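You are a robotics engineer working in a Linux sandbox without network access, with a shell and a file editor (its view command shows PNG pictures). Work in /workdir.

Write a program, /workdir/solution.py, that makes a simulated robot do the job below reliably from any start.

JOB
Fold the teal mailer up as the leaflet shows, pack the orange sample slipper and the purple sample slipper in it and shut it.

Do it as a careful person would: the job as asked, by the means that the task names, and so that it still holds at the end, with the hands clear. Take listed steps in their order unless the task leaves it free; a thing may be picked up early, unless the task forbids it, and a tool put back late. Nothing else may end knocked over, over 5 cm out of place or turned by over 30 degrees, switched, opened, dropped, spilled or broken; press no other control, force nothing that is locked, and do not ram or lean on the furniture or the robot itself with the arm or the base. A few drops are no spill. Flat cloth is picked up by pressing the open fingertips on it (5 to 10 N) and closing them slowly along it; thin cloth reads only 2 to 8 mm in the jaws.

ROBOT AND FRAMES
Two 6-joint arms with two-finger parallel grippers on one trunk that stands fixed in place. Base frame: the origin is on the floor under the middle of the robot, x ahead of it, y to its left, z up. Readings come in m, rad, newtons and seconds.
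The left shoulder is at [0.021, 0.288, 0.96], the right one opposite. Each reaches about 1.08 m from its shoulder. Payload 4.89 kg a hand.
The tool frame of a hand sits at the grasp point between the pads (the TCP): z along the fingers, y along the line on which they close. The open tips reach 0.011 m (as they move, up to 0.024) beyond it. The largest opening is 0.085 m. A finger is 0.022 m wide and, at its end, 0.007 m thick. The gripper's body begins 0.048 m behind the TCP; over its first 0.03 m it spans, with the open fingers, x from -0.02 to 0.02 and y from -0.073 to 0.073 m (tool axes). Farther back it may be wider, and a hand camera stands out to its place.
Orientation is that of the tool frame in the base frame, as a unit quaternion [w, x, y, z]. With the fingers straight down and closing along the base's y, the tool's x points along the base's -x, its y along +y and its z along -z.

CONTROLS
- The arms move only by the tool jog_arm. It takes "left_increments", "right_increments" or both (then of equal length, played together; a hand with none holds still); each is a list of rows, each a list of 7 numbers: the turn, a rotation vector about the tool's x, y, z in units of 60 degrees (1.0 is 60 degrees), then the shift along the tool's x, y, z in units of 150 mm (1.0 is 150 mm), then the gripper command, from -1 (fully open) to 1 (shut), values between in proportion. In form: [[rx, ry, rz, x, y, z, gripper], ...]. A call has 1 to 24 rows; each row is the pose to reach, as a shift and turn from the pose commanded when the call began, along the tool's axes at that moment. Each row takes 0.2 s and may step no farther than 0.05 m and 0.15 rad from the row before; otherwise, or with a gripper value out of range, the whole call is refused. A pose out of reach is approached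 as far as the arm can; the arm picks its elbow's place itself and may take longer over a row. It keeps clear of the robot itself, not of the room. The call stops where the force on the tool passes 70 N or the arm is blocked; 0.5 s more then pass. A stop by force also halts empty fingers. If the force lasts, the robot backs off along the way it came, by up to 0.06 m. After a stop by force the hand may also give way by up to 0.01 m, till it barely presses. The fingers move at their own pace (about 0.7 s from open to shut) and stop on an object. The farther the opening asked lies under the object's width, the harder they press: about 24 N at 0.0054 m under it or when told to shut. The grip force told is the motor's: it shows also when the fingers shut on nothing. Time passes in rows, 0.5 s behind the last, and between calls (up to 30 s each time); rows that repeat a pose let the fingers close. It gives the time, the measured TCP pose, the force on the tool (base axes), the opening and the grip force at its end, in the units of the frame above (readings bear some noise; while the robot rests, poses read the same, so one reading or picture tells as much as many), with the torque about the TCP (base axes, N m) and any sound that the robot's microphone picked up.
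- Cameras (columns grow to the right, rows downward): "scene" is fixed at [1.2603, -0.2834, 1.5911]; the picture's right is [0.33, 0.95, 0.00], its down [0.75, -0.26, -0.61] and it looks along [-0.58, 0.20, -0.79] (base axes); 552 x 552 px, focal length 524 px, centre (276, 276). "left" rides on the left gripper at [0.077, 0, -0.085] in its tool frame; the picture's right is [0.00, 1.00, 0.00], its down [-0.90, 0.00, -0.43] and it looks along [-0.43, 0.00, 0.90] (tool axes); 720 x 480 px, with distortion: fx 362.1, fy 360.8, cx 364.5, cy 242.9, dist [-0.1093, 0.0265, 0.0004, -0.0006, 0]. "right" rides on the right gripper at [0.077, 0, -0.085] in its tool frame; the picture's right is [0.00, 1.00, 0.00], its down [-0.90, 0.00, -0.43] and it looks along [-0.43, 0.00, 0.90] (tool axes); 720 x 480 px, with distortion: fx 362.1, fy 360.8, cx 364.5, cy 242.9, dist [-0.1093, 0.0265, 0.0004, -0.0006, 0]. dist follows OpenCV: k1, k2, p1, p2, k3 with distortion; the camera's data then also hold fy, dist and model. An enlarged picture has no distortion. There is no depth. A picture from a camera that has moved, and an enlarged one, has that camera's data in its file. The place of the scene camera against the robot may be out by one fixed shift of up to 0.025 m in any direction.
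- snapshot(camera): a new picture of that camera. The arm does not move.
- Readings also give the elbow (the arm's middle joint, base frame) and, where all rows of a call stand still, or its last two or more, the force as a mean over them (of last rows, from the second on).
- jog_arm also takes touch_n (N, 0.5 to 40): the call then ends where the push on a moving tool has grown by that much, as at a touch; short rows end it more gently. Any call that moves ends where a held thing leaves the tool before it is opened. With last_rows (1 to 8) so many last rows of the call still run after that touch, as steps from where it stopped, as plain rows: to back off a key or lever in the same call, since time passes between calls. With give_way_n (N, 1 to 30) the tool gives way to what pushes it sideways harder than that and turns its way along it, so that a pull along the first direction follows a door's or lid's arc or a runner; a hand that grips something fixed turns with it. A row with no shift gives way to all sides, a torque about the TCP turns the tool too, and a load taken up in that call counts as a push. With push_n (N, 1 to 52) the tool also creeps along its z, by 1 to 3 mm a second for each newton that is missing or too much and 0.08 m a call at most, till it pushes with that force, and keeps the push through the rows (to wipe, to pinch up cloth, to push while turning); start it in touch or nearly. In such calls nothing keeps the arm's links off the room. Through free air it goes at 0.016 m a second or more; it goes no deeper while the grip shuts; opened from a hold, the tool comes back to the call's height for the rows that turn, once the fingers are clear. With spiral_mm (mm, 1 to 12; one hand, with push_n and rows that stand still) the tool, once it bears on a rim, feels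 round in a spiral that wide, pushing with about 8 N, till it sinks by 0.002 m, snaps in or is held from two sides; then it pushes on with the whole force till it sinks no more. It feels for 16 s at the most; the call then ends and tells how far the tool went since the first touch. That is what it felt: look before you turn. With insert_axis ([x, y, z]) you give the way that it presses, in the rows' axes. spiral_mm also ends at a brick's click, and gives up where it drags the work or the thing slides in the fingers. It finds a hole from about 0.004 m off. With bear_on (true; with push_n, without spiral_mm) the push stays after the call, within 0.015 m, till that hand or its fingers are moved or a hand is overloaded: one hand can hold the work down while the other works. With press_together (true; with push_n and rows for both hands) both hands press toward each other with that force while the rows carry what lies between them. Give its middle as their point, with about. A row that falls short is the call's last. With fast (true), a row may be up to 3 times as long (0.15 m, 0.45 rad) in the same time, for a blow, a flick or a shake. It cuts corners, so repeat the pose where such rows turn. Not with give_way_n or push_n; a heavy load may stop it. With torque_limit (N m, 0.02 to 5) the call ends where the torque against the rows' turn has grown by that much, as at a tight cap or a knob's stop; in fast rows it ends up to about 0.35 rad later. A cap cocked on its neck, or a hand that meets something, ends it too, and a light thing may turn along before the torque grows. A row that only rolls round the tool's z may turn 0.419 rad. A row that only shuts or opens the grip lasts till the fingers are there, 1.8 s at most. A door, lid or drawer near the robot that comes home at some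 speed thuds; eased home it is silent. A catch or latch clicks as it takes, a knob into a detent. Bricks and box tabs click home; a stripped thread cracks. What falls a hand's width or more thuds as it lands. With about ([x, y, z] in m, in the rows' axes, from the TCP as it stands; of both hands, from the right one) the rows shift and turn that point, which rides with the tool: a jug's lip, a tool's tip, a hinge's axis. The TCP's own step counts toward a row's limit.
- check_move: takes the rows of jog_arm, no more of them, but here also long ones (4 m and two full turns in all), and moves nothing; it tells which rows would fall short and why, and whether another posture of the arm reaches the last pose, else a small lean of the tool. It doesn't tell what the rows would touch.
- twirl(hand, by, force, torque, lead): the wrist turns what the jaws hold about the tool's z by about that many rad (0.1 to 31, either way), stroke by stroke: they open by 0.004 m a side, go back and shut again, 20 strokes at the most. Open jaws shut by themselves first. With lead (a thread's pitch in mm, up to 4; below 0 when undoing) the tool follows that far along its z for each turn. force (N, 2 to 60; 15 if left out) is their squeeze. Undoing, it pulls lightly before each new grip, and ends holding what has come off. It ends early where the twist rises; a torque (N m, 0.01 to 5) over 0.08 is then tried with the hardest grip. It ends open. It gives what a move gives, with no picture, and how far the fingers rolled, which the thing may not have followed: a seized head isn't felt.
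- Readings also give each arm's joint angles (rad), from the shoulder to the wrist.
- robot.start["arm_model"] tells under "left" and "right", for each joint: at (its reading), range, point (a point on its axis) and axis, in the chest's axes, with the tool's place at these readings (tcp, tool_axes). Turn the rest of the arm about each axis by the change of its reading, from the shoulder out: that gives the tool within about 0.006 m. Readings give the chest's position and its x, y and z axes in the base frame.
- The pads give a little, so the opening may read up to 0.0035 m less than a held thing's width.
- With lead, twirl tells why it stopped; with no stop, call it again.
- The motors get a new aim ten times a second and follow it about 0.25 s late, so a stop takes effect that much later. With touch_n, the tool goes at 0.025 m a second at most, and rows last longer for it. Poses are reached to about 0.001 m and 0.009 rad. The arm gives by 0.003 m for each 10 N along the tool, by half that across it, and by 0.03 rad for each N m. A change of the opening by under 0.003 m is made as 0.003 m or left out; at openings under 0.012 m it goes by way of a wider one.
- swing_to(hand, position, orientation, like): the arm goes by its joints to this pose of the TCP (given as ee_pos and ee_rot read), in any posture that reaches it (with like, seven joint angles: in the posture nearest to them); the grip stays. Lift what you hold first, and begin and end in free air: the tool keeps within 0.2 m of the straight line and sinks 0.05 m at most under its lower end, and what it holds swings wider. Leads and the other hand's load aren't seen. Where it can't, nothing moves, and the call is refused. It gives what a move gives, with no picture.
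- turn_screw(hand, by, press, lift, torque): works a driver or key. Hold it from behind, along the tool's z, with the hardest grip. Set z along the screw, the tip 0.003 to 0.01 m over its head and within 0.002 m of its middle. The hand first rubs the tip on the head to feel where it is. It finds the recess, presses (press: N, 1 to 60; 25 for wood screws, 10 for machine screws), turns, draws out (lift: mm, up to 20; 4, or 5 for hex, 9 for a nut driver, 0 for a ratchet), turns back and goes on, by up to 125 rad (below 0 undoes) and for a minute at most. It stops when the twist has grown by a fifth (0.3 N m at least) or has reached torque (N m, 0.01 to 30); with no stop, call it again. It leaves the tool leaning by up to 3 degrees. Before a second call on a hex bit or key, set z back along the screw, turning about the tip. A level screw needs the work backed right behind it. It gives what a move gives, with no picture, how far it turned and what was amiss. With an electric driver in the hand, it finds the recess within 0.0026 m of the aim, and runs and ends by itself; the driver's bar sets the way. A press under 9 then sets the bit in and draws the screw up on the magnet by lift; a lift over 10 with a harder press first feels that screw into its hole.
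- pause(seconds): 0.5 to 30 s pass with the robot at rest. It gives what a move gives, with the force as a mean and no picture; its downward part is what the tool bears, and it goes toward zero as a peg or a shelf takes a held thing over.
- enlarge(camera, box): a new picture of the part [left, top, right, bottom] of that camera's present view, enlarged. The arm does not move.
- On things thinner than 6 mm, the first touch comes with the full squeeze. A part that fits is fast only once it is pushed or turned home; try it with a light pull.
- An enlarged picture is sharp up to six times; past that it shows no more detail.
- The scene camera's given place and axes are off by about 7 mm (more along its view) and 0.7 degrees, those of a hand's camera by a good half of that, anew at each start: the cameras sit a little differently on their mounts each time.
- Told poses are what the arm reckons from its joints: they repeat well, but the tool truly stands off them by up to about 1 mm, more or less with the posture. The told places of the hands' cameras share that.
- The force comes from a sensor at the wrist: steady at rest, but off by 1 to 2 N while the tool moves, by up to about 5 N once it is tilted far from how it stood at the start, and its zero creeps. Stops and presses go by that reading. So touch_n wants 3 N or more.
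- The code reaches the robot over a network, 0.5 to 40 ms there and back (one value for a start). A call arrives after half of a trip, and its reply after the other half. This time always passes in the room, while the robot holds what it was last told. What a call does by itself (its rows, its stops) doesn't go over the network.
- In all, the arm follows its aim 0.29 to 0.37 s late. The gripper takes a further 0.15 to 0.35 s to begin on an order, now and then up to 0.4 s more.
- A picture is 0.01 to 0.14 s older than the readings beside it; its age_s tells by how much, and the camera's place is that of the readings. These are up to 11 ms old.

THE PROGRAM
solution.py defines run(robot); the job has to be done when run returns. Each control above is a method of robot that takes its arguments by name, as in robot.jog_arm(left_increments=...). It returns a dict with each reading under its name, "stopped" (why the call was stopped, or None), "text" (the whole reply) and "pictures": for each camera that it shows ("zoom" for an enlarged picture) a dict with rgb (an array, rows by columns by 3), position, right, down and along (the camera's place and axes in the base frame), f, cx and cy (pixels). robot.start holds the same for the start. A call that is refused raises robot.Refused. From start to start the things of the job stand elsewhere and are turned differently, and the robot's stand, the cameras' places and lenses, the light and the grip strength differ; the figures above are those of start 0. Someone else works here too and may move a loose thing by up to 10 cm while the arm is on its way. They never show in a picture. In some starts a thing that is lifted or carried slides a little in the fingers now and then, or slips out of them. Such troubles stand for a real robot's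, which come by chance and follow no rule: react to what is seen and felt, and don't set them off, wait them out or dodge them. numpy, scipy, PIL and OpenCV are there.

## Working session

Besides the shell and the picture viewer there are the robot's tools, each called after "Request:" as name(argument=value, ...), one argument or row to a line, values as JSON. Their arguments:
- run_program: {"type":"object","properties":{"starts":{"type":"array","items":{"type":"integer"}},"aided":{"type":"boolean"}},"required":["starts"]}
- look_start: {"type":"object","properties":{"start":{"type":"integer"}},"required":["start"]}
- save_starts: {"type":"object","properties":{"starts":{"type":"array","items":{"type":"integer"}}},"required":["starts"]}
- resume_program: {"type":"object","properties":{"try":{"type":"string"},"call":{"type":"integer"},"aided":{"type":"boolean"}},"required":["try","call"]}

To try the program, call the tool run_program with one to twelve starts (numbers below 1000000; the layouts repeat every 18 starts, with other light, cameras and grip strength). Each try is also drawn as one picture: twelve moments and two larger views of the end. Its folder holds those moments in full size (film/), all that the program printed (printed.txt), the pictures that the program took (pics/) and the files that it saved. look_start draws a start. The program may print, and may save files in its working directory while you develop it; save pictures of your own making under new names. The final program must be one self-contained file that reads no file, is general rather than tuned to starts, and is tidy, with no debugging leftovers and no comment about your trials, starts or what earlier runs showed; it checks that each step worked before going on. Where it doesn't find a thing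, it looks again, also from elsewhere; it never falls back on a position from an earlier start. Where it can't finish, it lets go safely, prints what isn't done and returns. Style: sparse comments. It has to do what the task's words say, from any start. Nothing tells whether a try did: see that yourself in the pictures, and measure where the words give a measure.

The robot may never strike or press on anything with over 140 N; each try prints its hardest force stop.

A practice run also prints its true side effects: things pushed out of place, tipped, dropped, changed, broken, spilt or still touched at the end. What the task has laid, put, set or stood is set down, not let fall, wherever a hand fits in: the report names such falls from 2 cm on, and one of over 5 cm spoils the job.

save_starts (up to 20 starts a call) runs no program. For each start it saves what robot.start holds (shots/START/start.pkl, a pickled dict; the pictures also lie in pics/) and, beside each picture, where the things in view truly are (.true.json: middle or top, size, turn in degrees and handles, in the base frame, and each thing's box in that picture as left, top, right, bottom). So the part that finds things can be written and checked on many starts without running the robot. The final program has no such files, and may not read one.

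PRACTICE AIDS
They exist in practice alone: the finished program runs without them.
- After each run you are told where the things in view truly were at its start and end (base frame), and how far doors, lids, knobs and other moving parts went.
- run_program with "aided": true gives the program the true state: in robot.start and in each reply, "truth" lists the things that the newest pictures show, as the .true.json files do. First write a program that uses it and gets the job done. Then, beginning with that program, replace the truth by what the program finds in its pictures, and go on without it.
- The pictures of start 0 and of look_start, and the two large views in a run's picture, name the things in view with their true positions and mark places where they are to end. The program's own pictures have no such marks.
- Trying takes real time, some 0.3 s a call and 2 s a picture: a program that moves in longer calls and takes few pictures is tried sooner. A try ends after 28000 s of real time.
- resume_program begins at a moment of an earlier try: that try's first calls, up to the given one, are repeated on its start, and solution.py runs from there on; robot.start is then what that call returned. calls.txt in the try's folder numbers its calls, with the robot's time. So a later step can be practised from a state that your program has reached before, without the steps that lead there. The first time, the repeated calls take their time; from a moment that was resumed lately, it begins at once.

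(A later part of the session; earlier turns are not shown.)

```bash
cd /workdir && cat src/c_paths.py src/d_views.py
```

```text
from b_motion import *


# The hands' paths, in the mailer's frame, for its right side; the left side's are their mirror images.
def mirrored(path, sx):
    path = np.array(path, float)
    if sx < 0:
        path[..., [0, 3]] *= -1
        path[..., 5] = 180 - path[..., 5]
    return path


def tip_radius(p, way):
    """How far the shut fingertips stand out from their middle in this direction."""
    R = tool_axes(p)
    return 11 * abs(way @ R[:, 0]) + 4.5 * abs(way @ R[:, 1])


def against(point, way, p):
    """The pose p, moved so that its fingertips touch a face at this point from the side that way points to."""
    return moved(p, point + way * tip_radius(p, way) - p[:3])


class Edge:
    """A flap's free edge, where the fingers can take it along by friction. It may be slanted to the crease."""

    def __init__(self, panel, crease, out, reach, side, width, slant=0):
        self.panel, self.pivot, self.reach, self.side, self.width = panel, np.r_[crease, 0.0], reach, side, width
        self.out, self.normal = heading(out), heading(out + slant)
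        self.hand_over = np.degrees(np.array([0, 7.5, 9]) / reach)

    def state(self, folds):
        """The edge's angle over the table and its distance, seen from the crease."""
        middle = self.pivot + UP * CARD / 2
        d = apply(panel_frames(folds)[self.panel], middle + self.out * self.reach) - middle
        return bearing([d @ self.out, d[2]]), np.hypot(d @ self.out, d[2])

    def finger(self, angle, reach=None):
        """One finger picks the edge off the table. The hand then tips and turns until the other one laps it."""
        reach, span, facing = self.reach if reach is None else reach, self.width + 7, bearing(self.normal)
        lap, gap = (np.interp(angle, self.hand_over, values) for values in ((-0.7, 6.5, 6.5), (2, 2, -0.7)))
        tilt, turned = np.degrees(np.arcsin([lap / span, gap / span]))
        p = pose(self.pivot + reach * (self.out * cos(angle) + UP * sin(angle)), facing - self.side * turned,
                 tilt, facing + self.side * 90, self.width)
        return moved(p, tool_axes(p) @ [11, self.side * span / 2, 0] - UP * lap
                     + self.normal * (CARD / 2 * sin(angle) + max(gap, 0)))

    def path(self, top):
        return np.array([self.finger(0, self.reach + 9)] + [self.finger(a) for a in (0, 10, top / 2, top)])


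def front_edge(sx):
    return Edge("front", (sx * 18.5, -HALF_Y), 270, WALL, sx, 30)


def back_edge(sx):
    return Edge(HANDS[sx > 0] + " wing", (sx * 128, HALF_Y), 90, 243.1 - HALF_Y, -sx, 16, -sx * 19)


def side_edge(sx):
    return Edge(HANDS[sx > 0] + " inner", (sx * HALF_X, -15), 90 - 90 * sx, SIDE + STRIP + INNER, -sx, 24)


def sweep_path(crease, out, reaches, laps, angles, leans, camera=None):
    """Pushes a flap over from behind, with the fingers lapping its free edge."""
    o, path = heading(out), []
    for a, lean, reach, lap in np.broadcast(angles, leans, reaches, laps):
        along, behind = o * cos(a) + UP * sin(a), o * sin(a) - UP * cos(a)
        touch = reach * along - lap * (o * sin(lean) + UP * cos(lean) if a < 90 - lean else along)
        tip = np.r_[crease, CARD / 2] + CARD / 2 * behind + touch + 11 * (o * cos(lean) - UP * sin(lean))
        path.append(pose(tip, out if camera is None else camera, lean, out))


def front_path(angles):
    return sweep_path((30, -HALF_Y), 270, WALL, np.interp(angles, [10, 25], [6, 13]), angles,
                      np.interp(angles, [65, 125], [14, 10]))


def back_path(angles):
    """Pushes the lid up by its end, then slides down it to fold the back wall itself."""
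    return sweep_path((15, HALF_Y), 90, np.interp(angles, [110, 135], [254.4, 70]), 20, angles,
                      np.interp(angles, [60, 110], [0, 15]))


def upright_path():
    return sweep_path((50, HALF_Y), 90, 254.4, 20, np.linspace(59.5, 89.5, 7), 0, 270)


def ear_path(sy):
    """Swings an ear in and on flat against its wall. Behind the lid the hand leans round the wing."""
    stance = np.array([(-68, 20, 25, 335), (-51, 20, 25, 335), (-17, 26, 10, 340), (0, 31, 0, 335),
                       (34, 30, -19, 330), (68, 20, -20, 330), (119, 6, -15, 310), (172, 5, -25, 310)]
                      if sy > 0 else [(-68, 5, -3, 270), (0, 7, -3, 270), (90, 10, -6, 270), (172, 5, 8, 270)])
    path = []
    for e in np.linspace(-68, 172, 20):
        along, behind = heading(-sy * e), heading(sy * (90 - e))
        point = [EAR_X, sy * HALF_Y, 23] + along * np.interp(e, [0, 60], [50, 45]) + behind * CARD / 2
        hand = [np.interp(e, stance[:, 0], column) for column in stance.T[1:]]
        path.append(against(point, behind, np.r_[0, 0, 0, hand, 0]))


def roll_path(curled=False):
    """One open hand raises the side wall and rolls it over; the outer finger keeps the wall upright."""
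    def inner_finger(x, z, width=56, lean=0):
        return pose([x + width / 2 * cos(lean), 0, z - width / 2 * sin(lean)], 270, lean, 0, width)

    def arc(*stops):
        return [inner_finger(100 - 48 * cos(a) + 6 * sin(a), 70 + 48 * sin(a), *hand) for a, *hand in stops]

    if curled:
        path = [inner_finger(105, 77, 85, 35), inner_finger(48, 102, 85, 35)]
    else:
        path = [inner_finger(HALF_X + 12 + 134 * cos(a), 134 * sin(a) - 18.5) for a in np.arange(25, 91, 8.0)]
        path += arc((75, 62, 6), (60, 70, 14), (45, 78, 24), (33, 78, 33))
    path += arc((24, 59, 35), (12, 57, 28), (0, 56, 20))
    path += [inner_finger(*p) for p in ((50, 60, 56, 12), (52, 46, 54, 4), (56, 32, 50), (61, 15, 45))]


def wing_path():
    """Swings a wing in and on flat against the lid, pushing near the lid's crease so that the lid hardly gives."""
    stance = np.array([(-25, 5, 15, 260, 0), (0, 10, 20, 260, 0), (20, 15, 15, 255, 9), (40, 20, 10, 245, 8),
                       (70, 30, 0, 235, 3), (100, 33, -14, 235, 0), (130, 28, -20, 255, -5), (155, 20, -18, 260, -8),
                       (174, 15, -20, 260, -13)])
    path = []
    for w in np.linspace(-25, 174, 20):
        *hand, lid = [np.interp(w, stance[:, 0], column) for column in stance.T[1:]]
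        T = panel_frames({"back": 90, "lid": lid, "right wing": w})["right wing"]
        path.append(against(apply(T, [WING_X + 33, LID_Y + 37, 0]), -T[:3, 2], np.r_[0, 0, 0, hand, 0]))


def tuck_path(lid):
    """Buckles the tuck flap forward by pressing on its edge, then pushes it on by its face."""
    path = []
    for lid, tuck, squeeze in ((lid, 0, -8), (lid, 0, 3), (lid + 5, 5, 4), (6, 12, 5), (8, 25, 4), (10, 45, 2),
                               (12, 65, 1), (14, 77, 0), (20, 86, 0), (27, 95, 0), (33, 104, 0), (38, 110, 0)):
        T = panel_frames({"back": 90, "lid": lid, "tuck": tuck})["tuck"]
        p = pose([0, 0, 0], 270)
        path.append(moved(p, apply(T, [0, 322, 0]) + [0, 3, -squeeze] if lid + tuck < 90 else
                          apply(T, [0, 308, 0]) - [0, 11, 0]))


def shutting_path(camera):
    """With one finger on the lid and one on the tuck flap, leads the flap in behind the front wall."""
    path, width, lean = [], 42, 30
    for lid, tuck in ((12, 45), (18, 55), (24, 68), (30, 82), (40, 96), (50, 108), (58, 114), (64, 114), (68, 113),
                      (72, 110)):
        T = panel_frames({"back": 90, "lid": lid, "tuck": tuck})["tuck"]
        reach = min(width * cos(lid - lean) / sin(tuck) - 1.5, 40)
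        front = apply(T, [0, TUCK_Y + reach, 0])
        path.append(pose(front + width / 2 * np.array([0, cos(lean), sin(lean)]), camera, lean, 270, width))
    for lid, width, lean in ((73, 60, 22), (76, 75, 10), (82, 80, 0), (90, 80, 0)):
        rear = apply(panel_frames({"back": 90, "lid": lid})["lid"], [0, TUCK_Y - 33, 0])
        path.append(pose(rear - width / 2 * np.array([0, cos(lean), sin(lean)]), camera, lean, 270, width))


WALL_TOP = pose([-35, -HALF_Y, 67.7], 270, 20, 180)
BACKSTOP = pose([-8, 75.2, 35], 180, 42, 115)
LID_TOP = pose([0, -55, 68], 270)


def slipper_grips():
    """Ways to take a slipper, in its own frame with x towards the toe, and how much speaks against each.
    Only a grip along the strap fits into the mailer. One across the sole turns the slipper square by itself."""
    grips = []
    for lean, camera in itertools.product((-56, -48, *range(-40, 41, 5), 48, 56), (0, 180)):
        grips.append([31, 0, 17 + 9 * abs(sin(lean)), 8, lean, camera + 90, 64, abs(lean) / 10])
        sole = np.r_[0, 0, 3 + 11 * abs(sin(lean)), lean, 0, camera, 82]
        for (x, cost), twist in itertools.product(((-20, 4), (-42, 5), (25, 6)), (0, -18, 18)):
            if lean % 10 != 5:
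                grips.append([*carried(placed(x, 0, 0, twist), sole), cost + abs(lean) / 10 + abs(twist) / 4])
    return np.array(grips)[:, :7], np.array(grips)[:, 7]
from c_paths import *


class Camera:
    """What has been learnt about one camera: its colour cast and how it truly sits on its mount."""

    def __init__(self, picture, shift, tilt):
        logs = np.log(cv2.blur(picture["rgb"].astype(np.float32), (3, 3)) + 8)
        chroma = np.diff(logs, axis=2)
        self.cast = np.median(chroma[(logs[..., 1] >= np.median(logs)) & (length(chroma) < 0.3)], 0)
        self.seat, self.spread = np.zeros(6), np.repeat([shift, np.radians(tilt)], 3)


class View:
    """One picture, split into layers that tell how teal, orange, purple and light each pixel is."""

    def __init__(self, picture, camera, mount, robot_balls):
        self.camera, self.mount, self.seat, self.seated = camera, mount, None, None
        self.told = frame(np.array(picture["position"]) * 1000,
                          np.c_[picture["right"], picture["down"], picture["along"]])
        self.focal = np.array([picture["f"], picture.get("fy", picture["f"])])
        self.centre = np.array([picture["cx"], picture["cy"]]) - 0.5
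        self.dist = np.array(picture.get("dist", np.zeros(5)), float)
        rgb = cv2.GaussianBlur(picture["rgb"].astype(np.float32), (0, 0), 0.6) + 8
        logs = np.log(rgb)
        green, blue = np.moveaxis(np.diff(logs, axis=2) - camera.cast, 2, 0)
        self.layers = {"teal": np.clip((green - (np.abs(blue) - 0.1).clip(0)) / 0.6, 0, 1),
                       "orange": np.clip(np.minimum((rgb[..., 0] > 250) - green, -blue) / 0.35, 0, 1),
                       "purple": np.clip(np.minimum(-green / 0.12, (blue + 0.3 * green) / 0.28), 0, 1),
                       "tint": rgb[..., 1] - rgb[..., 0] * np.exp(camera.cast[0]),
                       "light": logs.mean(2), "clear": self.unblocked(logs.shape[:2], robot_balls)}

    @property
    def pose(self):
        if self.seat is not self.camera.seat:
            self.seat = self.camera.seat
            fix = frame(self.seat[:3], Rotation.from_rotvec(self.seat[3:]).as_matrix())
            self.seated = self.mount @ fix @ np.linalg.inv(self.mount) @ self.told
        return self.seated

    def rays(self, pixels):
        plain = ((pixels - self.centre) / self.focal).reshape(-1, 1, 2)
        xy = cv2.undistortPoints(plain, np.eye(3), self.dist)[:, 0]
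        return unit(np.c_[xy, np.ones(len(xy))]) @ self.pose[:3, :3].T

    def unblocked(self, shape, balls):
        pixels = np.stack(np.meshgrid(np.arange(1.5, shape[1], 4), np.arange(1.5, shape[0], 4)), -1)
        towards, radii = balls[:, :3] - self.pose[:3, 3], balls[:, 3] * 1.1 + 2
        ahead = length(towards) > radii + 15
        limit = np.sqrt(length(towards[ahead]) ** 2 - radii[ahead] ** 2)
        free = (self.rays(pixels) @ towards[ahead].T < limit).all(1).reshape(pixels.shape[:2])
        return cv2.resize(free.astype(np.float32), shape[::-1])

    def without(self, shapes):
        """The same view with these flat, convex shapes left out."""
        view = copy.copy(self)
        view.layers = {**self.layers, "clear": self.layers["clear"].copy()}
        for corners in shapes:
            pixels = self.project(np.linspace(corners, np.roll(corners, 1, 0), 12).reshape(-1, 3))
            pixels = pixels[np.abs(pixels).max(1) < 5000].astype(np.int32)
            if len(pixels) > 2:
                cv2.fillConvexPoly(view.layers["clear"], cv2.convexHull(pixels), 0)
        return view

    def project(self, points):
        T = self.pose
        p = (points - T[:3, 3]) @ T[:3, :3]
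        x, y = np.moveaxis(p[..., :2] / np.maximum(p[..., 2:], 1e-3), -1, 0).clip(-30, 30)
        k1, k2, p1, p2, k3 = self.dist
        r = np.minimum(x * x + y * y, 2.5)
        gain = 1 + r * (k1 + r * (k2 + r * k3)) + 2 * (p1 * y + p2 * x)
        return self.centre + self.focal * np.stack([x * gain + p2 * r, y * gain + p1 * r], -1)

    def read(self, layer, pixels):
        flat = pixels.reshape(-1, 2).astype(np.float32)
        padded = np.vstack([flat, np.zeros((1024 - len(flat) % 1024, 2), np.float32)]).reshape(-1, 1024, 2)
        values = cv2.remap(self.layers[layer], padded, None, cv2.INTER_LINEAR)
        return values.ravel()[:len(flat)].reshape(pixels.shape[:-1])

    def sees(self, pixels):
        return self.read("clear", pixels) > 0.99

    def sample(self, layer, points):
        pixels = self.project(points)
        return self.read(layer, pixels), self.sees(pixels)


def search(views, marks, level, yaws, step=7.0):
    """The upright pose in which these marks (x, y, z, weight) best meet the teal in the pictures, and how well."""
    plane = grid(np.arange(0, 1500, step), np.arange(-1100, 1100, step), [level])[:, :, 0]
    maps, best = {}, (-np.inf, None)
    for z in np.unique(marks[:, 2]):
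        teal, seen = np.array([view.sample("teal", plane + UP * z) for view in views]).transpose(1, 0, 2, 3)
        maps[z] = ((teal * seen).sum(0) / seen.sum(0).clip(1)).astype(np.float32)
    half = int(length(marks[:, :2]).max() / step) + 1
    for yaw in yaws:
        cells, score = np.round(marks[:, :2] @ turn(UP, yaw)[:2, :2].T / step).astype(int) + half, 0
        for z, layer in maps.items():
            kernel = np.zeros((2 * half + 1, 2 * half + 1), np.float32)
            np.add.at(kernel, tuple(cells[marks[:, 2] == z].T), marks[marks[:, 2] == z, 3])
            score = score + cv2.filter2D(layer, -1, kernel, borderType=cv2.BORDER_CONSTANT)
        if score.max() > best[0]:
            best = score.max(), placed(*plane.reshape(-1, 3)[score.argmax()], yaw)
    return best[1], best[0] / marks[:, 3].clip(0).sum()


def find_blank(views, level):
    points = grid(np.arange(-270, 271, 6.0), np.arange(-170, 360, 6.0), [CARD]).reshape(-1, 3)
    distance = card_distance(points, panel_frames({}))
    return search(views, np.c_[points, np.where(distance < 2, 1, -1)][distance < 35], level, range(0, 360, 4))


def find_leaflet(views, box):
    """The leaflet is known by its three rows of three teal drawings."""
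    rims = [outline[:, None] + 25 * grid((-1, 1), (-1, 1)).reshape(4, 2) for *_, outline in PANELS.values()]
    card = [apply(box, np.c_[rim.reshape(-1, 2), np.zeros(rim.size // 2)]) for rim in rims]
    views, level, marks = [view.without(card) for view in views], box[2, 3], []
    for up, weights in ((55, (0.7, 1, 1)), (138, (0.4, 0.4, 0.4)), (222, (1, 0.4, 0.4))):
        for middle, weight in zip((-134, 0, 134), weights):
            marks += [(middle + x, up + t, weight) for x in (-36, -18, 0, 18, 36) for t in (-14, 14)]
            marks += [(middle + x, up + t, -weight) for x, t in ((-66, -14), (66, -14), (-66, 14), (66, 14),
                                                                 (-20, -47), (20, -47))]
    x, up, weight = np.array(marks).T
    return search(views, np.c_[x, up * cos(LEAFLET_SLOPE), up * sin(LEAFLET_SLOPE), weight], level, range(-90, 60, 3))


def leaflet_face(leaflet):
    return apply(leaflet, [(x, t * cos(LEAFLET_SLOPE), t * sin(LEAFLET_SLOPE))
                           for x, t in ((-215, 5), (215, 5), (215, 300), (-215, 300))])


def find_table(views, leaflet):
    """The table's near right corner, with x along its long edge: two lines at which the brightness steps."""
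    def contrast(T, along, across):
        points, total, count = apply(T, grid(across, along, [0])[:, :, 0][..., [1, 0, 2]]), 0, 0
        for view in views:
            pixels = view.project(points)
            light = view.read("light", pixels)
            plain = view.sees(pixels) & (view.read("teal", pixels) < 0.3) & (view.read("orange", pixels) < 0.6)
            both = plain[2:] & plain[:-2]
            total, count = total + (np.abs(light[2:] - light[:-2]).clip(0, 0.3) * both).sum(1), count + both.sum(1)
        return total / (count + 25)

    best, across = (-1,), np.arange(-680, -400, 4.0)
    for yaw in np.arange(-15, 15.1, 0.75):
        score = contrast(leaflet @ placed(0, 0, 0, yaw), np.arange(-330, 450, 10.0), across)
        best = max(best, (score.max(), yaw, across[1:-1][score.argmax()]))
    edge, across = leaflet @ placed(0, 0, 0, best[1]) @ placed(0, best[2], 0, 0), np.arange(-620, -230, 4.0)
    score = contrast(edge @ placed(0, 0, 0, -90), np.arange(-700, -10, 10.0), across)
    peaks = np.flatnonzero((score >= 0.7 * score.max()) & (score >= np.roll(score, 1)) & (score >= np.roll(score, -1)))
    return edge @ placed(across[1:-1][peaks[-1]], 0, 0, 0)
```

```bash
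cd /workdir && cat src/e_fit.py src/f_sight.py
```

```text
from d_views import *


EDGE_WORTH = 15


def lineage(name):
    return [name] + lineage(PANELS[name][0]) if name else []


def rim_points(spacing=7):
    """Points along the panels' edges: their panel, place and outward direction, and whether the card is cut there."""
    rows = []
    for i, (*_, outline) in enumerate(PANELS.values()):
        for a, b in zip(outline, np.roll(outline, -1, 0)):
            n, (dx, dy) = round(length(b - a) / spacing), unit(b - a)
            rows += [[i, *(a + (b - a) * (k + 0.5) / n), CARD / 2, dy, -dx, 0] for k in range(n)]
    rows = np.array(rows)
    x, y = np.abs(rows[:, 1:3].T)
    rows = rows[~((x < 13) & (rows[:, 2] < -130) | (x > 234) & (np.abs(y - 36) < 15))]
    cut = np.min([outside(outline, rows[:, 1:3] + rows[:, 4:6] / 2) for *_, outline in PANELS.values()], 0) > 0
    return rows[:, 0].astype(int), rows[:, 1:4], rows[:, 4:7], cut


class Silhouettes:
    """Scores how well a set of convex shapes covers one colour in the pictures, in square millimetres."""

    def __init__(self, views, gains, place, grain):
        self.sheets = []
        for view, gain in zip(views, gains):
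            pixel = length(place - view.pose[:3, 3]) / view.focal[0]
            scale = min(pixel / grain, 1)
            small = cv2.resize(gain * view.layers["clear"], None, fx=scale, fy=scale, interpolation=cv2.INTER_AREA)
            self.sheets.append((view, scale, small * np.float32(pixel / scale) ** 2))

    def score(self, shapes):
        total, ends = 0, np.cumsum([len(shape) for shape in shapes])[:-1]
        for view, scale, gain in self.sheets:
            pixels = (view.project(np.vstack(shapes)) + 0.5) * scale - 0.5
            low, high = np.clip([pixels.min(0), pixels.max(0) + 2], 0, gain.shape[::-1]).astype(int)
            part = gain[low[1]:high[1], low[0]:high[0]]
            if part.size:
                mask = np.zeros(part.shape, np.uint8)
                for corners in np.split(((pixels - low) * 16).clip(-1e5, 1e5).astype(np.int32), ends):
                    cv2.fillConvexPoly(mask, cv2.convexHull(corners), 1, shift=4)
                total += float((part * mask).sum())
        return total


def climb(score, T, steps, lever, aloft=False):
    """Shifts and turns a level frame for as long as its score grows."""
    best, ways = score(T), np.eye(4)[:3 + aloft]
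    for step in steps:
        moves = [placed(x, y, z, np.degrees(a / lever)) for x, y, a, z in np.vstack([ways, -ways]) * step]
        for _ in range(8):
            value, onwards = max(((score(T @ move), T @ move) for move in moves), key=lambda found: found[0])
            if value <= best:
                break
            best, T = value, onwards
    return T, best


class MailerFit:
    """Matches the mailer's place and folds to the pictures: roughly by its outline, then finely by its edges."""

    NAMES = list(PANELS)
    PANEL, PLACE, OUT, CUT = rim_points()
    CARRIES = np.array([[crease in lineage(name) for name in PANELS] for crease in PANELS])

    def __init__(self, views, box, folds):
        self.views, self.box, self.folds = views, box.copy(), dict(folds)
        self.seen = self.matched = np.zeros(len(PANELS))

    def frames(self):
        return self.box @ np.array(list(panel_frames(self.folds).values()))

    def shapes(self):
        return [apply(T, np.c_[outline, np.full(len(outline), CARD / 2)])
                for T, (*_, outline) in zip(self.frames(), PANELS.values())]

    def edges(self, view, frames, chosen):
        """The rim points that show in a view: as a step from teal to the background, or as a brown line on teal."""
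        eye, panel, cut = view.pose[:3, 3], self.PANEL[chosen], self.CUT[chosen]
        R = frames[panel, :3, :3]
        points = np.einsum("nij,nj->ni", R, self.PLACE[chosen]) + frames[panel, :3, 3]
        out, ray = np.einsum("nij,nj->ni", R, self.OUT[chosen]), unit(points - eye)
        facing, end_on = -(R[..., 2] * ray).sum(1), -(out * ray).sum(1)
        across = unit(out * facing[:, None] - R[..., 2] * end_on[:, None]) * np.sign(facing)[:, None]
        rays, depth = unit(points + across * np.array([-2, 4.5])[:, None, None] - eye), np.full((2, len(points)), np.inf)
        for i, (T, (*_, outline)) in enumerate(zip(frames, PANELS.values())):
            origin, d = (eye - T[:3, 3]) @ T[:3, :3], rays @ T[:3, :3]
            t = (CARD / 2 - origin[2]) / (d[..., 2] + 1e-9)
            hit = (outside(outline, origin[:2] + t[..., None] * d[..., :2]) < 1) & (t > 0) & (panel != i)
            depth[hit] = np.minimum(depth[hit], t[hit])
        step = np.isinf(depth[1]) & (np.abs(facing) > 0.12)
        line = np.isfinite(depth[1]) & cut & (end_on > 0.45) & (np.isfinite(depth[0]) | (np.abs(facing) > 0.12))
        k = (step | line) & (depth.min(0) > length(points - eye) + np.where(line, 4, -8))
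        lip = np.where(cut, (R[..., 2] * across).sum(1) * np.sign(facing), 1) * step * CARD / 2
        return panel[k], (points + across * lip[:, None])[k], across[k], step[k]

    def measure(self, view, frames, reach, chosen=slice(None)):
        """Looks across each edge for where it truly is. Gives panel, point, direction, offset and strength."""
        panel, points, across, step = self.edges(view, frames, chosen)
        s = np.arange(-round(reach / 0.7) - 8, round(reach / 0.7) + 9) * 0.7
        pixels = view.project(points[:, None] + across[:, None] * s[:, None])
        teal, tint, i = view.read("teal", pixels), view.read("tint", pixels), np.arange(8, len(s) - 8)
        response = np.where(step[:, None], teal[:, i - 4] - np.maximum(teal[:, i + 3], teal[:, i + 8]),
                            1.5 * (np.minimum(teal[:, i - 6], teal[:, i + 6]) - teal[:, i]))
        response *= view.sees(pixels[:, i])
        sharp = np.where(step[:, None], tint[:, i - 1] - tint[:, i + 1], teal[:, i - 3] + teal[:, i + 3] - 2 * teal[:, i])
        sharp /= np.abs(sharp).max(1, keepdims=True, initial=1e-6)
        rows, best = np.arange(len(points)), (response.clip(0, 0.7) + 0.2 * sharp - 0.15 * np.abs(s[i]) / reach).argmax(1)
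        low, middle, high = (sharp[rows, (best + n).clip(0, len(i) - 1)] for n in (-1, 0, 1))
        offset = s[i][best] + 0.35 * ((high - low) / np.maximum(2 * middle - low - high, 1e-3)).clip(-1.5, 1.5)
        k = view.sees(pixels[:, len(s) // 2 + np.array([-6, 8])]).all(1)
        return panel[k], points[k], across[k], offset[k], response[rows, best][k]

    def refine(self, reaches=(14, 8, 5, 3, 3), slack=6.0, level=1e-3, cameras=()):
        """Least squares for the place, the folds and, if given, the cameras' seats."""
        creases = [(np.r_[PANELS[name][1], CARD / 2], heading(PANELS[name][2] - 90)) for name in self.NAMES[1:]]
        expected = np.array([self.folds[name] for name in self.NAMES[1:]])
        spread = np.r_[100, 100, level, 0.5, np.where(np.isin(self.NAMES[1:], self.loose()), np.radians(slack), 1e-5),
                       *(c.spread for c in cameras)]
        for reach in reaches:
            frames, found = self.frames(), []
            pivots = np.array([apply(T, point) for T, (point, _) in zip(frames[1:], creases)])
            axes = np.array([T[:3, :3] @ axis for T, (_, axis) in zip(frames[1:], creases)])
            for view in self.views:
                panel, points, across, offset, strength = self.measure(view, frames, reach)
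                folding = (np.cross(points[:, None] - pivots, across[:, None]) * axes).sum(2) * self.CARRIES[1:, panel].T
                seat = -np.c_[across @ view.mount[:3, :3], np.cross(points - view.mount[:3, 3], across) @ view.mount[:3, :3]]
                found.append(np.c_[panel, strength, offset, across, np.cross(points - self.box[:3, 3], across)[:, 2],
                                   folding, *(seat * (c is view.camera) for c in cameras)])
            found = np.vstack(found)
            (panel, strength, offset), J = found.T[:3], found[:, 3:]
            folds = np.array([self.folds[name] for name in self.NAMES[1:]])
            strayed, x = np.r_[0, 0, 0, 0, np.radians(folds - expected), *(c.seat for c in cameras)], np.zeros(len(spread))
            for _ in range(6):
                weight = (strength > 0.35) / (1 + ((offset - J @ x) / (0.3 * reach)) ** 2) ** 2 / max(reach / 3, 1) ** 2
                x = np.linalg.solve((J.T * weight) @ J + np.diag(spread ** -2), (J.T * weight) @ offset - strayed / spread ** 2)
            self.box = placed(*self.box[:3, 3] + x[:3], yaw_of(self.box) + np.degrees(x[3]))
            self.folds.update(zip(self.NAMES[1:], folds + np.degrees(x[4:4 + len(creases)])))
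            for camera, change in zip(cameras, x[4 + len(creases):].reshape(-1, 6)):
                camera.seat = camera.seat + change
        self.seen = np.bincount(panel.astype(int), minlength=len(PANELS))
        self.matched = np.bincount(panel.astype(int), (strength > 0.35) & (np.abs(offset - J @ x) < 2), len(PANELS))
        return self

    @property
    def support(self):
        return self.matched.sum() / (self.seen.sum() + 5)

    @property
    def sound(self):
        loose = np.isin(self.NAMES, self.loose())
        return self.support > 0.75 and (self.matched >= 0.5 * self.seen - 2)[loose].all()

    def loose(self):
        """The creases that are not locked away inside a finished side."""
        locked = [f"{h} {part}" for h in HANDS if min(self.folds[h + " wall"], self.folds[h + " inner"]) > 80
                  for part in ("front ear", "back ear", "strip", "inner")]
        return [name for name in self.NAMES[1:] if name not in locked]

    def scan(self, name, outlines):
        """Tries one crease at all its angles."""
        chosen, last = self.CARRIES[self.NAMES.index(name)][self.PANEL], self.folds[name]

        def score(angle):
            self.folds[name] = angle
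            frames = self.frames()
            hits = np.concatenate([self.measure(view, frames, 4, chosen)[4] > 0.35 for view in self.views])
            return outlines.score(self.shapes()) + EDGE_WORTH * (2 * hits - 1).sum() - abs(angle - last)

        self.folds[name] = max([last, *range(-75 if "ear" in name else 0, 101, 5)], key=score)

    def recover(self, outlines):
        """Finds a mailer that has been moved or is not folded as expected. Gives the match's worth."""
        def score(box):
            return outlines.score([apply(box @ inverse, shape) for shape in shapes])

        for shifts, steps in ((np.arange(-120, 121, 40), (24, 12, 6, 3)), ([0], (6, 3))):
            shapes, inverse = self.shapes(), np.linalg.inv(self.box)
            starts = [self.box @ frame(shift) for shift in grid(shifts, shifts, [0]).reshape(-1, 3)]
            kept, before = self.box, self.refine((4, 3)).support
            self.box = climb(score, max(starts, key=score), steps, 150)[0]
            if self.refine().support < before:
                self.box = kept
            if self.sound:
                break
            for name in self.loose():
                self.scan(name, outlines)
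            if self.refine().sound:
                break
        return outlines.score(self.shapes()) + EDGE_WORTH * (2 * self.matched - self.seen).sum()


def track_mailer(views, guesses):
    """The best match that starts from one of these places and folds; the first is the likeliest."""
    fit = MailerFit(views, *guesses[0]).refine()
    if fit.sound:
        return fit
    gains = [(view.layers["teal"] - 0.5) * (view.layers["orange"] + view.layers["purple"] < 0.5) for view in views]
    outlines, best = Silhouettes(views, gains, fit.box[:3, 3], 2), (-np.inf, None)
    for _, folds in guesses:
        for box in [box for i, (box, _) in enumerate(guesses) if not i or np.abs(box - guesses[0][0]).max() > 0.2]:
            fit = MailerFit(views, box, folds)
            best = max(best, (fit.recover(outlines), fit), key=lambda found: found[0])
    return best[1]


class SlipperFit:
    """Matches a slipper's outline to the patches of its colour. What is teal may hide it."""

    RIM = ((-69, 5), (-65, 14), (-55, 21), (-40, 23), (28, 27), (50, 24), (60, 19), (66, 12), (69, 3))
    SOLE = np.array([(k * x, k * y * side, z) for x, y in RIM for side in (-1, 1) for k, z in ((0.96, 1), (1, 14))])
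    STRAP = np.array([(x, half * cos(a), 14 + rise * sin(a)) for x, half, rise in ((-8, 24, 0), (8, 26, 27), (54, 22, 10))
                      for a in range(0, 181, 20)])

    def __init__(self, views, name, near):
        self.views, self.name = views, name
        colour, open_ = [view.layers[name] for view in views], [1 - view.layers["teal"] * 0.9 for view in views]
        self.colour, self.area, self.gain = (Silhouettes(views, gains, near, 1) for gains in (
            colour, open_, [c - o / 2 for c, o in zip(colour, open_)]))

    def shapes(self, T, margin=0):
        return [apply(T, shape * (1 + margin / np.r_[SLIPPER_HALF, 41])) for shape in (self.SOLE, self.STRAP)]

    def score(self, T):
        return self.gain.score(self.shapes(T))

    def shown(self, T):
        return self.area.score(self.shapes(T)) > 4000

    def overlap(self, T):
        inside, around = (self.colour.score(self.shapes(T, margin)) for margin in (0, 18))
        return inside / (self.area.score(self.shapes(T)) + around - inside + 800)

    def settle(self, T, aloft=False):
        return climb(self.score, T, (4, 2, 1), 50, aloft)[0]

    def patches(self, level):
        found = []
        for view in self.views:
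            mask = view.layers[self.name] * view.layers["clear"] > 0.6
            _, _, sizes, middles = cv2.connectedComponentsWithStats(mask.astype(np.uint8))
            for size, ray in zip(sizes[1:, 4], view.rays(middles)[1:]):
                far = (level + 18 - view.pose[2, 3]) / min(ray[2], -0.1)
                point = view.pose[:3, 3] + far * ray
                if 900 < size * (far / view.focal[0]) ** 2 < 25000 and all(length(point - p) > 25 for p in found):
                    found.append(point)
        return found

    def near(self, places):
        """Poses near these places that cover a fair part of a patch."""
        turned = [max((placed(*place, yaw) for yaw in range(0, 360, 20)), key=self.score) for place in places]
        rough = [climb(self.score, T, (16, 8), 50)[0] for T in turned]
        return [T for T in rough if self.overlap(T) > 0.35]

    def best(self, poses):
        """The best match that starts from one of these poses, whichever way the toe points, and its overlap."""
        found = [max((self.settle(T @ placed(0, 0, 0, yaw)) for yaw in (0, 180)), key=self.score) for T in poses]
        return max([(0, None)] + [(self.overlap(T), T) for T in found if self.shown(T)], key=lambda match: match[0])
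from e_fit import *


LOOKOUTS = ((400, 230), (560, 300), (330, 170))
PAD_GIVE = 0.5


class Sight(Motion):
    """Keeps the world up to date from pictures."""

    def __init__(self, robot):
        super().__init__(robot)
        self.cameras = {name: Camera(picture, *((3, 0.3) if name in HANDS else (12, 0.6)))
                        for name, picture in robot.start["pictures"].items()}
        self.scene = self.calibration = self.last_seen = None

    def eye_at(self, place, camera, lean):
        """The open hand with its camera at this place, leaning to the camera's side."""
        p = pose([0, 0, 0], camera, lean, camera, 85)
        return moved(p, place - tool_axes(p) @ [77, 0, -85 - finger_length(85)])

    def vantage(self, h):
        """Where a hand rests while it is not needed: out of the way and with the mailer in view."""
        target = apply(self.world.box, [0, 20, 60])
        away = bearing(self.arms[h].base - target)
        poses = np.array([
            self.eye_at(target + far * (heading(a) * cos(rise) + UP * sin(rise)), a, 78 - rise)
            for rises in ((50, 58, 66), (74, 82)) for far in (470, 420) for rise in rises
            for a in away + SIGN[h] * np.array([15, 0, 30, -15, 45])])
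        return poses[np.argmax(np.minimum(self.ease(h, poses), 20))]

    def withdraw(self, h):
        goal = self.vantage(h)
        if length(goal[:3] - self.aim[h][:3]) > 20 or abs(wrap(goal[5] - self.aim[h][5])) > 10:
            self.give_room(h, goal)
            self.travel(h, goal)

    def give_room(self, h, path):
        """Takes the other hand, which must be idle, further off if it is in this one's way."""
        g, balls = OTHER[h], self.arms[h].solve(path)[2]
        if gap_between(self.arms[g].solve(self.aim[g])[2], balls) > 25:
            return
        poses = np.array([pose([x, -SIGN[g] * y, self.world.table + z], 180, width=85)
                          for z in (340, 460) for y in (330, 430, 540) for x in (400, 300)])
        room = np.minimum(self.ease(g, poses) * 3, [gap_between(b, balls) for b in self.arms[g].solve(poses)[2]])
        self.travel(g, poses[np.argmax(np.minimum(room, 50))])

    def highest_first(self):
        return sorted(HANDS, key=lambda h: -self.aim[h][2])

    def withdraw_both(self):
        for h in self.highest_first():
            self.withdraw(h)

    def view(self, camera, around=None):
        """A new picture; with points given, one enlarged round them."""
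        if around is None:
            picture = self.call("snapshot", camera=camera)["pictures"][camera]
        else:
            pixels, size = self.scene.project(around), np.array(self.scene.layers["teal"].shape[::-1])
            half = np.clip(np.ptp(pixels, axis=0).max() / 2 + 25, 80, size.min() / 2)
            middle = np.clip((pixels.min(0) + pixels.max(0)) / 2, half, size - half)
            box = np.r_[middle - half, middle + half].astype(int).tolist()
            picture = self.call("enlarge", camera=camera, box=box)["pictures"]["zoom"]
        balls = np.vstack([self.arms[h].solve(self.measured(h))[2][0] for h in HANDS])
        mount = frame(np.array(picture["position"]) * 1000, self.tool(camera)[:3, :3] if camera in HANDS else np.eye(3))
        return View(picture, self.cameras[camera], mount, balls)

    def masked(self, views):
        return [view.without([leaflet_face(self.world.leaflet)]) for view in views]

    def views(self, around=None):
        """A picture from each camera, as the hands stand now."""
        if around is None:
            around = apply(self.world.box, card_outline(self.world.folds))
        return self.masked([self.view(h) for h in HANDS] + [self.view("scene", around)])

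    def overview(self, x, y):
        """Raises both hands well over the things on the table and takes a picture with each camera."""
        high = self.arms["left"].base[2] + 220
        goals = {h: pose([x, -SIGN[h] * y, high], 180, 8, 180, 85) for h in self.highest_first()}
        if self.world.corner is None:
            self.play({h: [np.r_[self.aim[h][:2], high, self.aim[h][3:]], goals[h]] for h in HANDS}, rest=1)
        else:
            for h, goal in goals.items():
                self.give_room(h, goal)
                self.travel(h, goal)
        self.scene = self.view("scene")
        return [self.scene] + [self.view(h) for h in HANDS]

    def round_trip(self):
        """Pictures of the mailer from all sides, with each wrist turned a different way every time."""
        target, views = apply(self.world.box, [0, 70, 0]), []
        for h in HANDS:
            away = bearing(self.arms[h].base - target)
            for turned in (-80, 80):
                poses = np.array([self.eye_at(target + UP * 470 + heading(away) * back + heading(a) * 110, a, 0)
                                  for back in range(40, 401, 60) for a in away + turned * np.array([1, 0.7])])
                room = self.ease(h, poses)
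                if room.max() > 15:
                    goal = poses[np.argmax(room > 15)]
                    self.give_room(h, goal)
                    self.travel(h, goal)
                    views.append(self.view(h))
            self.withdraw(h)
        return self.masked(views) + self.views()

    def survey(self, lookout):
        """Finds the things, and learns from the flat blank how the cameras sit."""
        world, wide = self.world, self.overview(*lookout)
        box, match = max((find_blank(wide, level) for level in range(620, 861, 20)), key=lambda found: found[1])
        leaflet, likeness = find_leaflet(wide, box)
        if match < 0.6 or likeness < 0.25:
            raise Trouble("the mailer and the leaflet do not show")
        world.box, world.leaflet, world.corner = box, leaflet, find_table(wide, leaflet)
        fit = MailerFit(self.masked(wide) + self.round_trip(), box, world.folds)
        if not fit.refine((30, 20, 12, 8, 5, 3, 3), 1e-3, 30, self.cameras.values()).sound:
            raise Trouble("the pictures of the mailer do not agree")
        world.box, world.leaflet = fit.box, find_leaflet(wide, fit.box)[0]
        world.corner = find_table(wide, world.leaflet)
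        self.find_slippers(fit.views)
        self.calibration, self.last_seen = fit, (fit.box, fit.folds)

    def feel_table(self):
        """Touches the flat blank lightly. The table's height, found that way, completes the calibration."""
        spots = [(h, carried(self.world.box, pose([0, y, CARD + 12], camera)))
                 for y in (58, 170) for h in HANDS for camera in range(0, 360, 90)]
        h, p = max(spots, key=lambda spot: min(self.ease(*spot)[0], 100))
        self.give_room(h, p)
        self.travel(h, p)
        self.confirm()
        if not self.shift(h, -UP * 24, step=3, touch_n=5):
            raise Trouble("the table is not where it was seen")
        self.shift(h, -UP * 4, rest=1)
        fit, self.calibration = self.calibration, None
        rise = frame(UP * (self.measured(h)[2] - CARD + PAD_GIVE - self.world.table))
        fit.box, self.world.box = rise @ fit.box, rise @ self.world.box
        self.last_seen = self.world.box, fit.folds
        self.go(h, p)
        fit.refine((5, 3, 3), 1e-3, 1e-3, self.cameras.values())

    def find_slipper(self, name, views):
        """Where a slipper is: where it was if that place is hidden, and None if it is plainly gone from there."""
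        world, last = self.world, self.world.slippers.get(name)
        fit = SlipperFit(views, name, (world.box if last is None else last)[:3, 3])
        overlap, found = fit.best([] if last is None else [last])
        for rise, within, gain in ((0, 900, 0), (35, 170, 0.05), (68, 170, 0.05)):
            if overlap < 0.68:
                places = [np.r_[p[:2], world.table + rise] for p in fit.patches(world.table + rise)
                          if world.support(p) > -30 and length((p - world.box[:3, 3])[:2]) < within]
                match = fit.best(fit.near(places))
                if match[0] > overlap + gain:
                    overlap, found = match
        return found if overlap > 0.52 else None if last is None or fit.shown(last) else last

    def find_slippers(self, views):
        found = {name: self.find_slipper(name, views) for name in SLIPPERS}
        self.world.slippers = {name: T for name, T in found.items() if T is not None}
        return len(self.world.slippers) == len(SLIPPERS)

    def look(self):
        """Finds the mailer, its folds and the slippers anew, from more places if need be."""
        world, sound = self.world, True
        guesses = [(world.box, dict(world.folds)), self.last_seen]
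        for _ in range(3):
            self.withdraw_both()
            views, thorough = self.views() if sound else self.round_trip(), not sound
            fit = track_mailer(views, guesses)
            sound, shifted, guesses[0] = fit.sound, apart(fit.box, world.box), (fit.box, guesses[0][1])
            if fit.support > 0.5:
                world.move_box(fit.box)
                world.folds.update(fit.folds)
                self.last_seen = fit.box, fit.folds
                if (sound or thorough) and shifted < 70:
                    break
        else:
            raise Trouble("the mailer cannot be made out")
        if world.folds["lid"] > 45 and len(world.slippers) == len(SLIPPERS) or self.find_slippers(views):
            return
        if not any(self.find_slippers(self.masked(self.overview(*lookout))) for lookout in LOOKOUTS):
            raise Trouble("a slipper cannot be found")
        self.withdraw_both()

    def confirm(self):
        """Makes sure, from where the hands stand, that the mailer has not been moved since the last look."""
        fit = MailerFit(self.views(), self.world.box, self.world.folds).refine()
        if fit.seen.sum() > 60 and (fit.support < 0.45 or apart(fit.box, self.world.box) > 8):
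            raise Trouble("the mailer has been moved")
```

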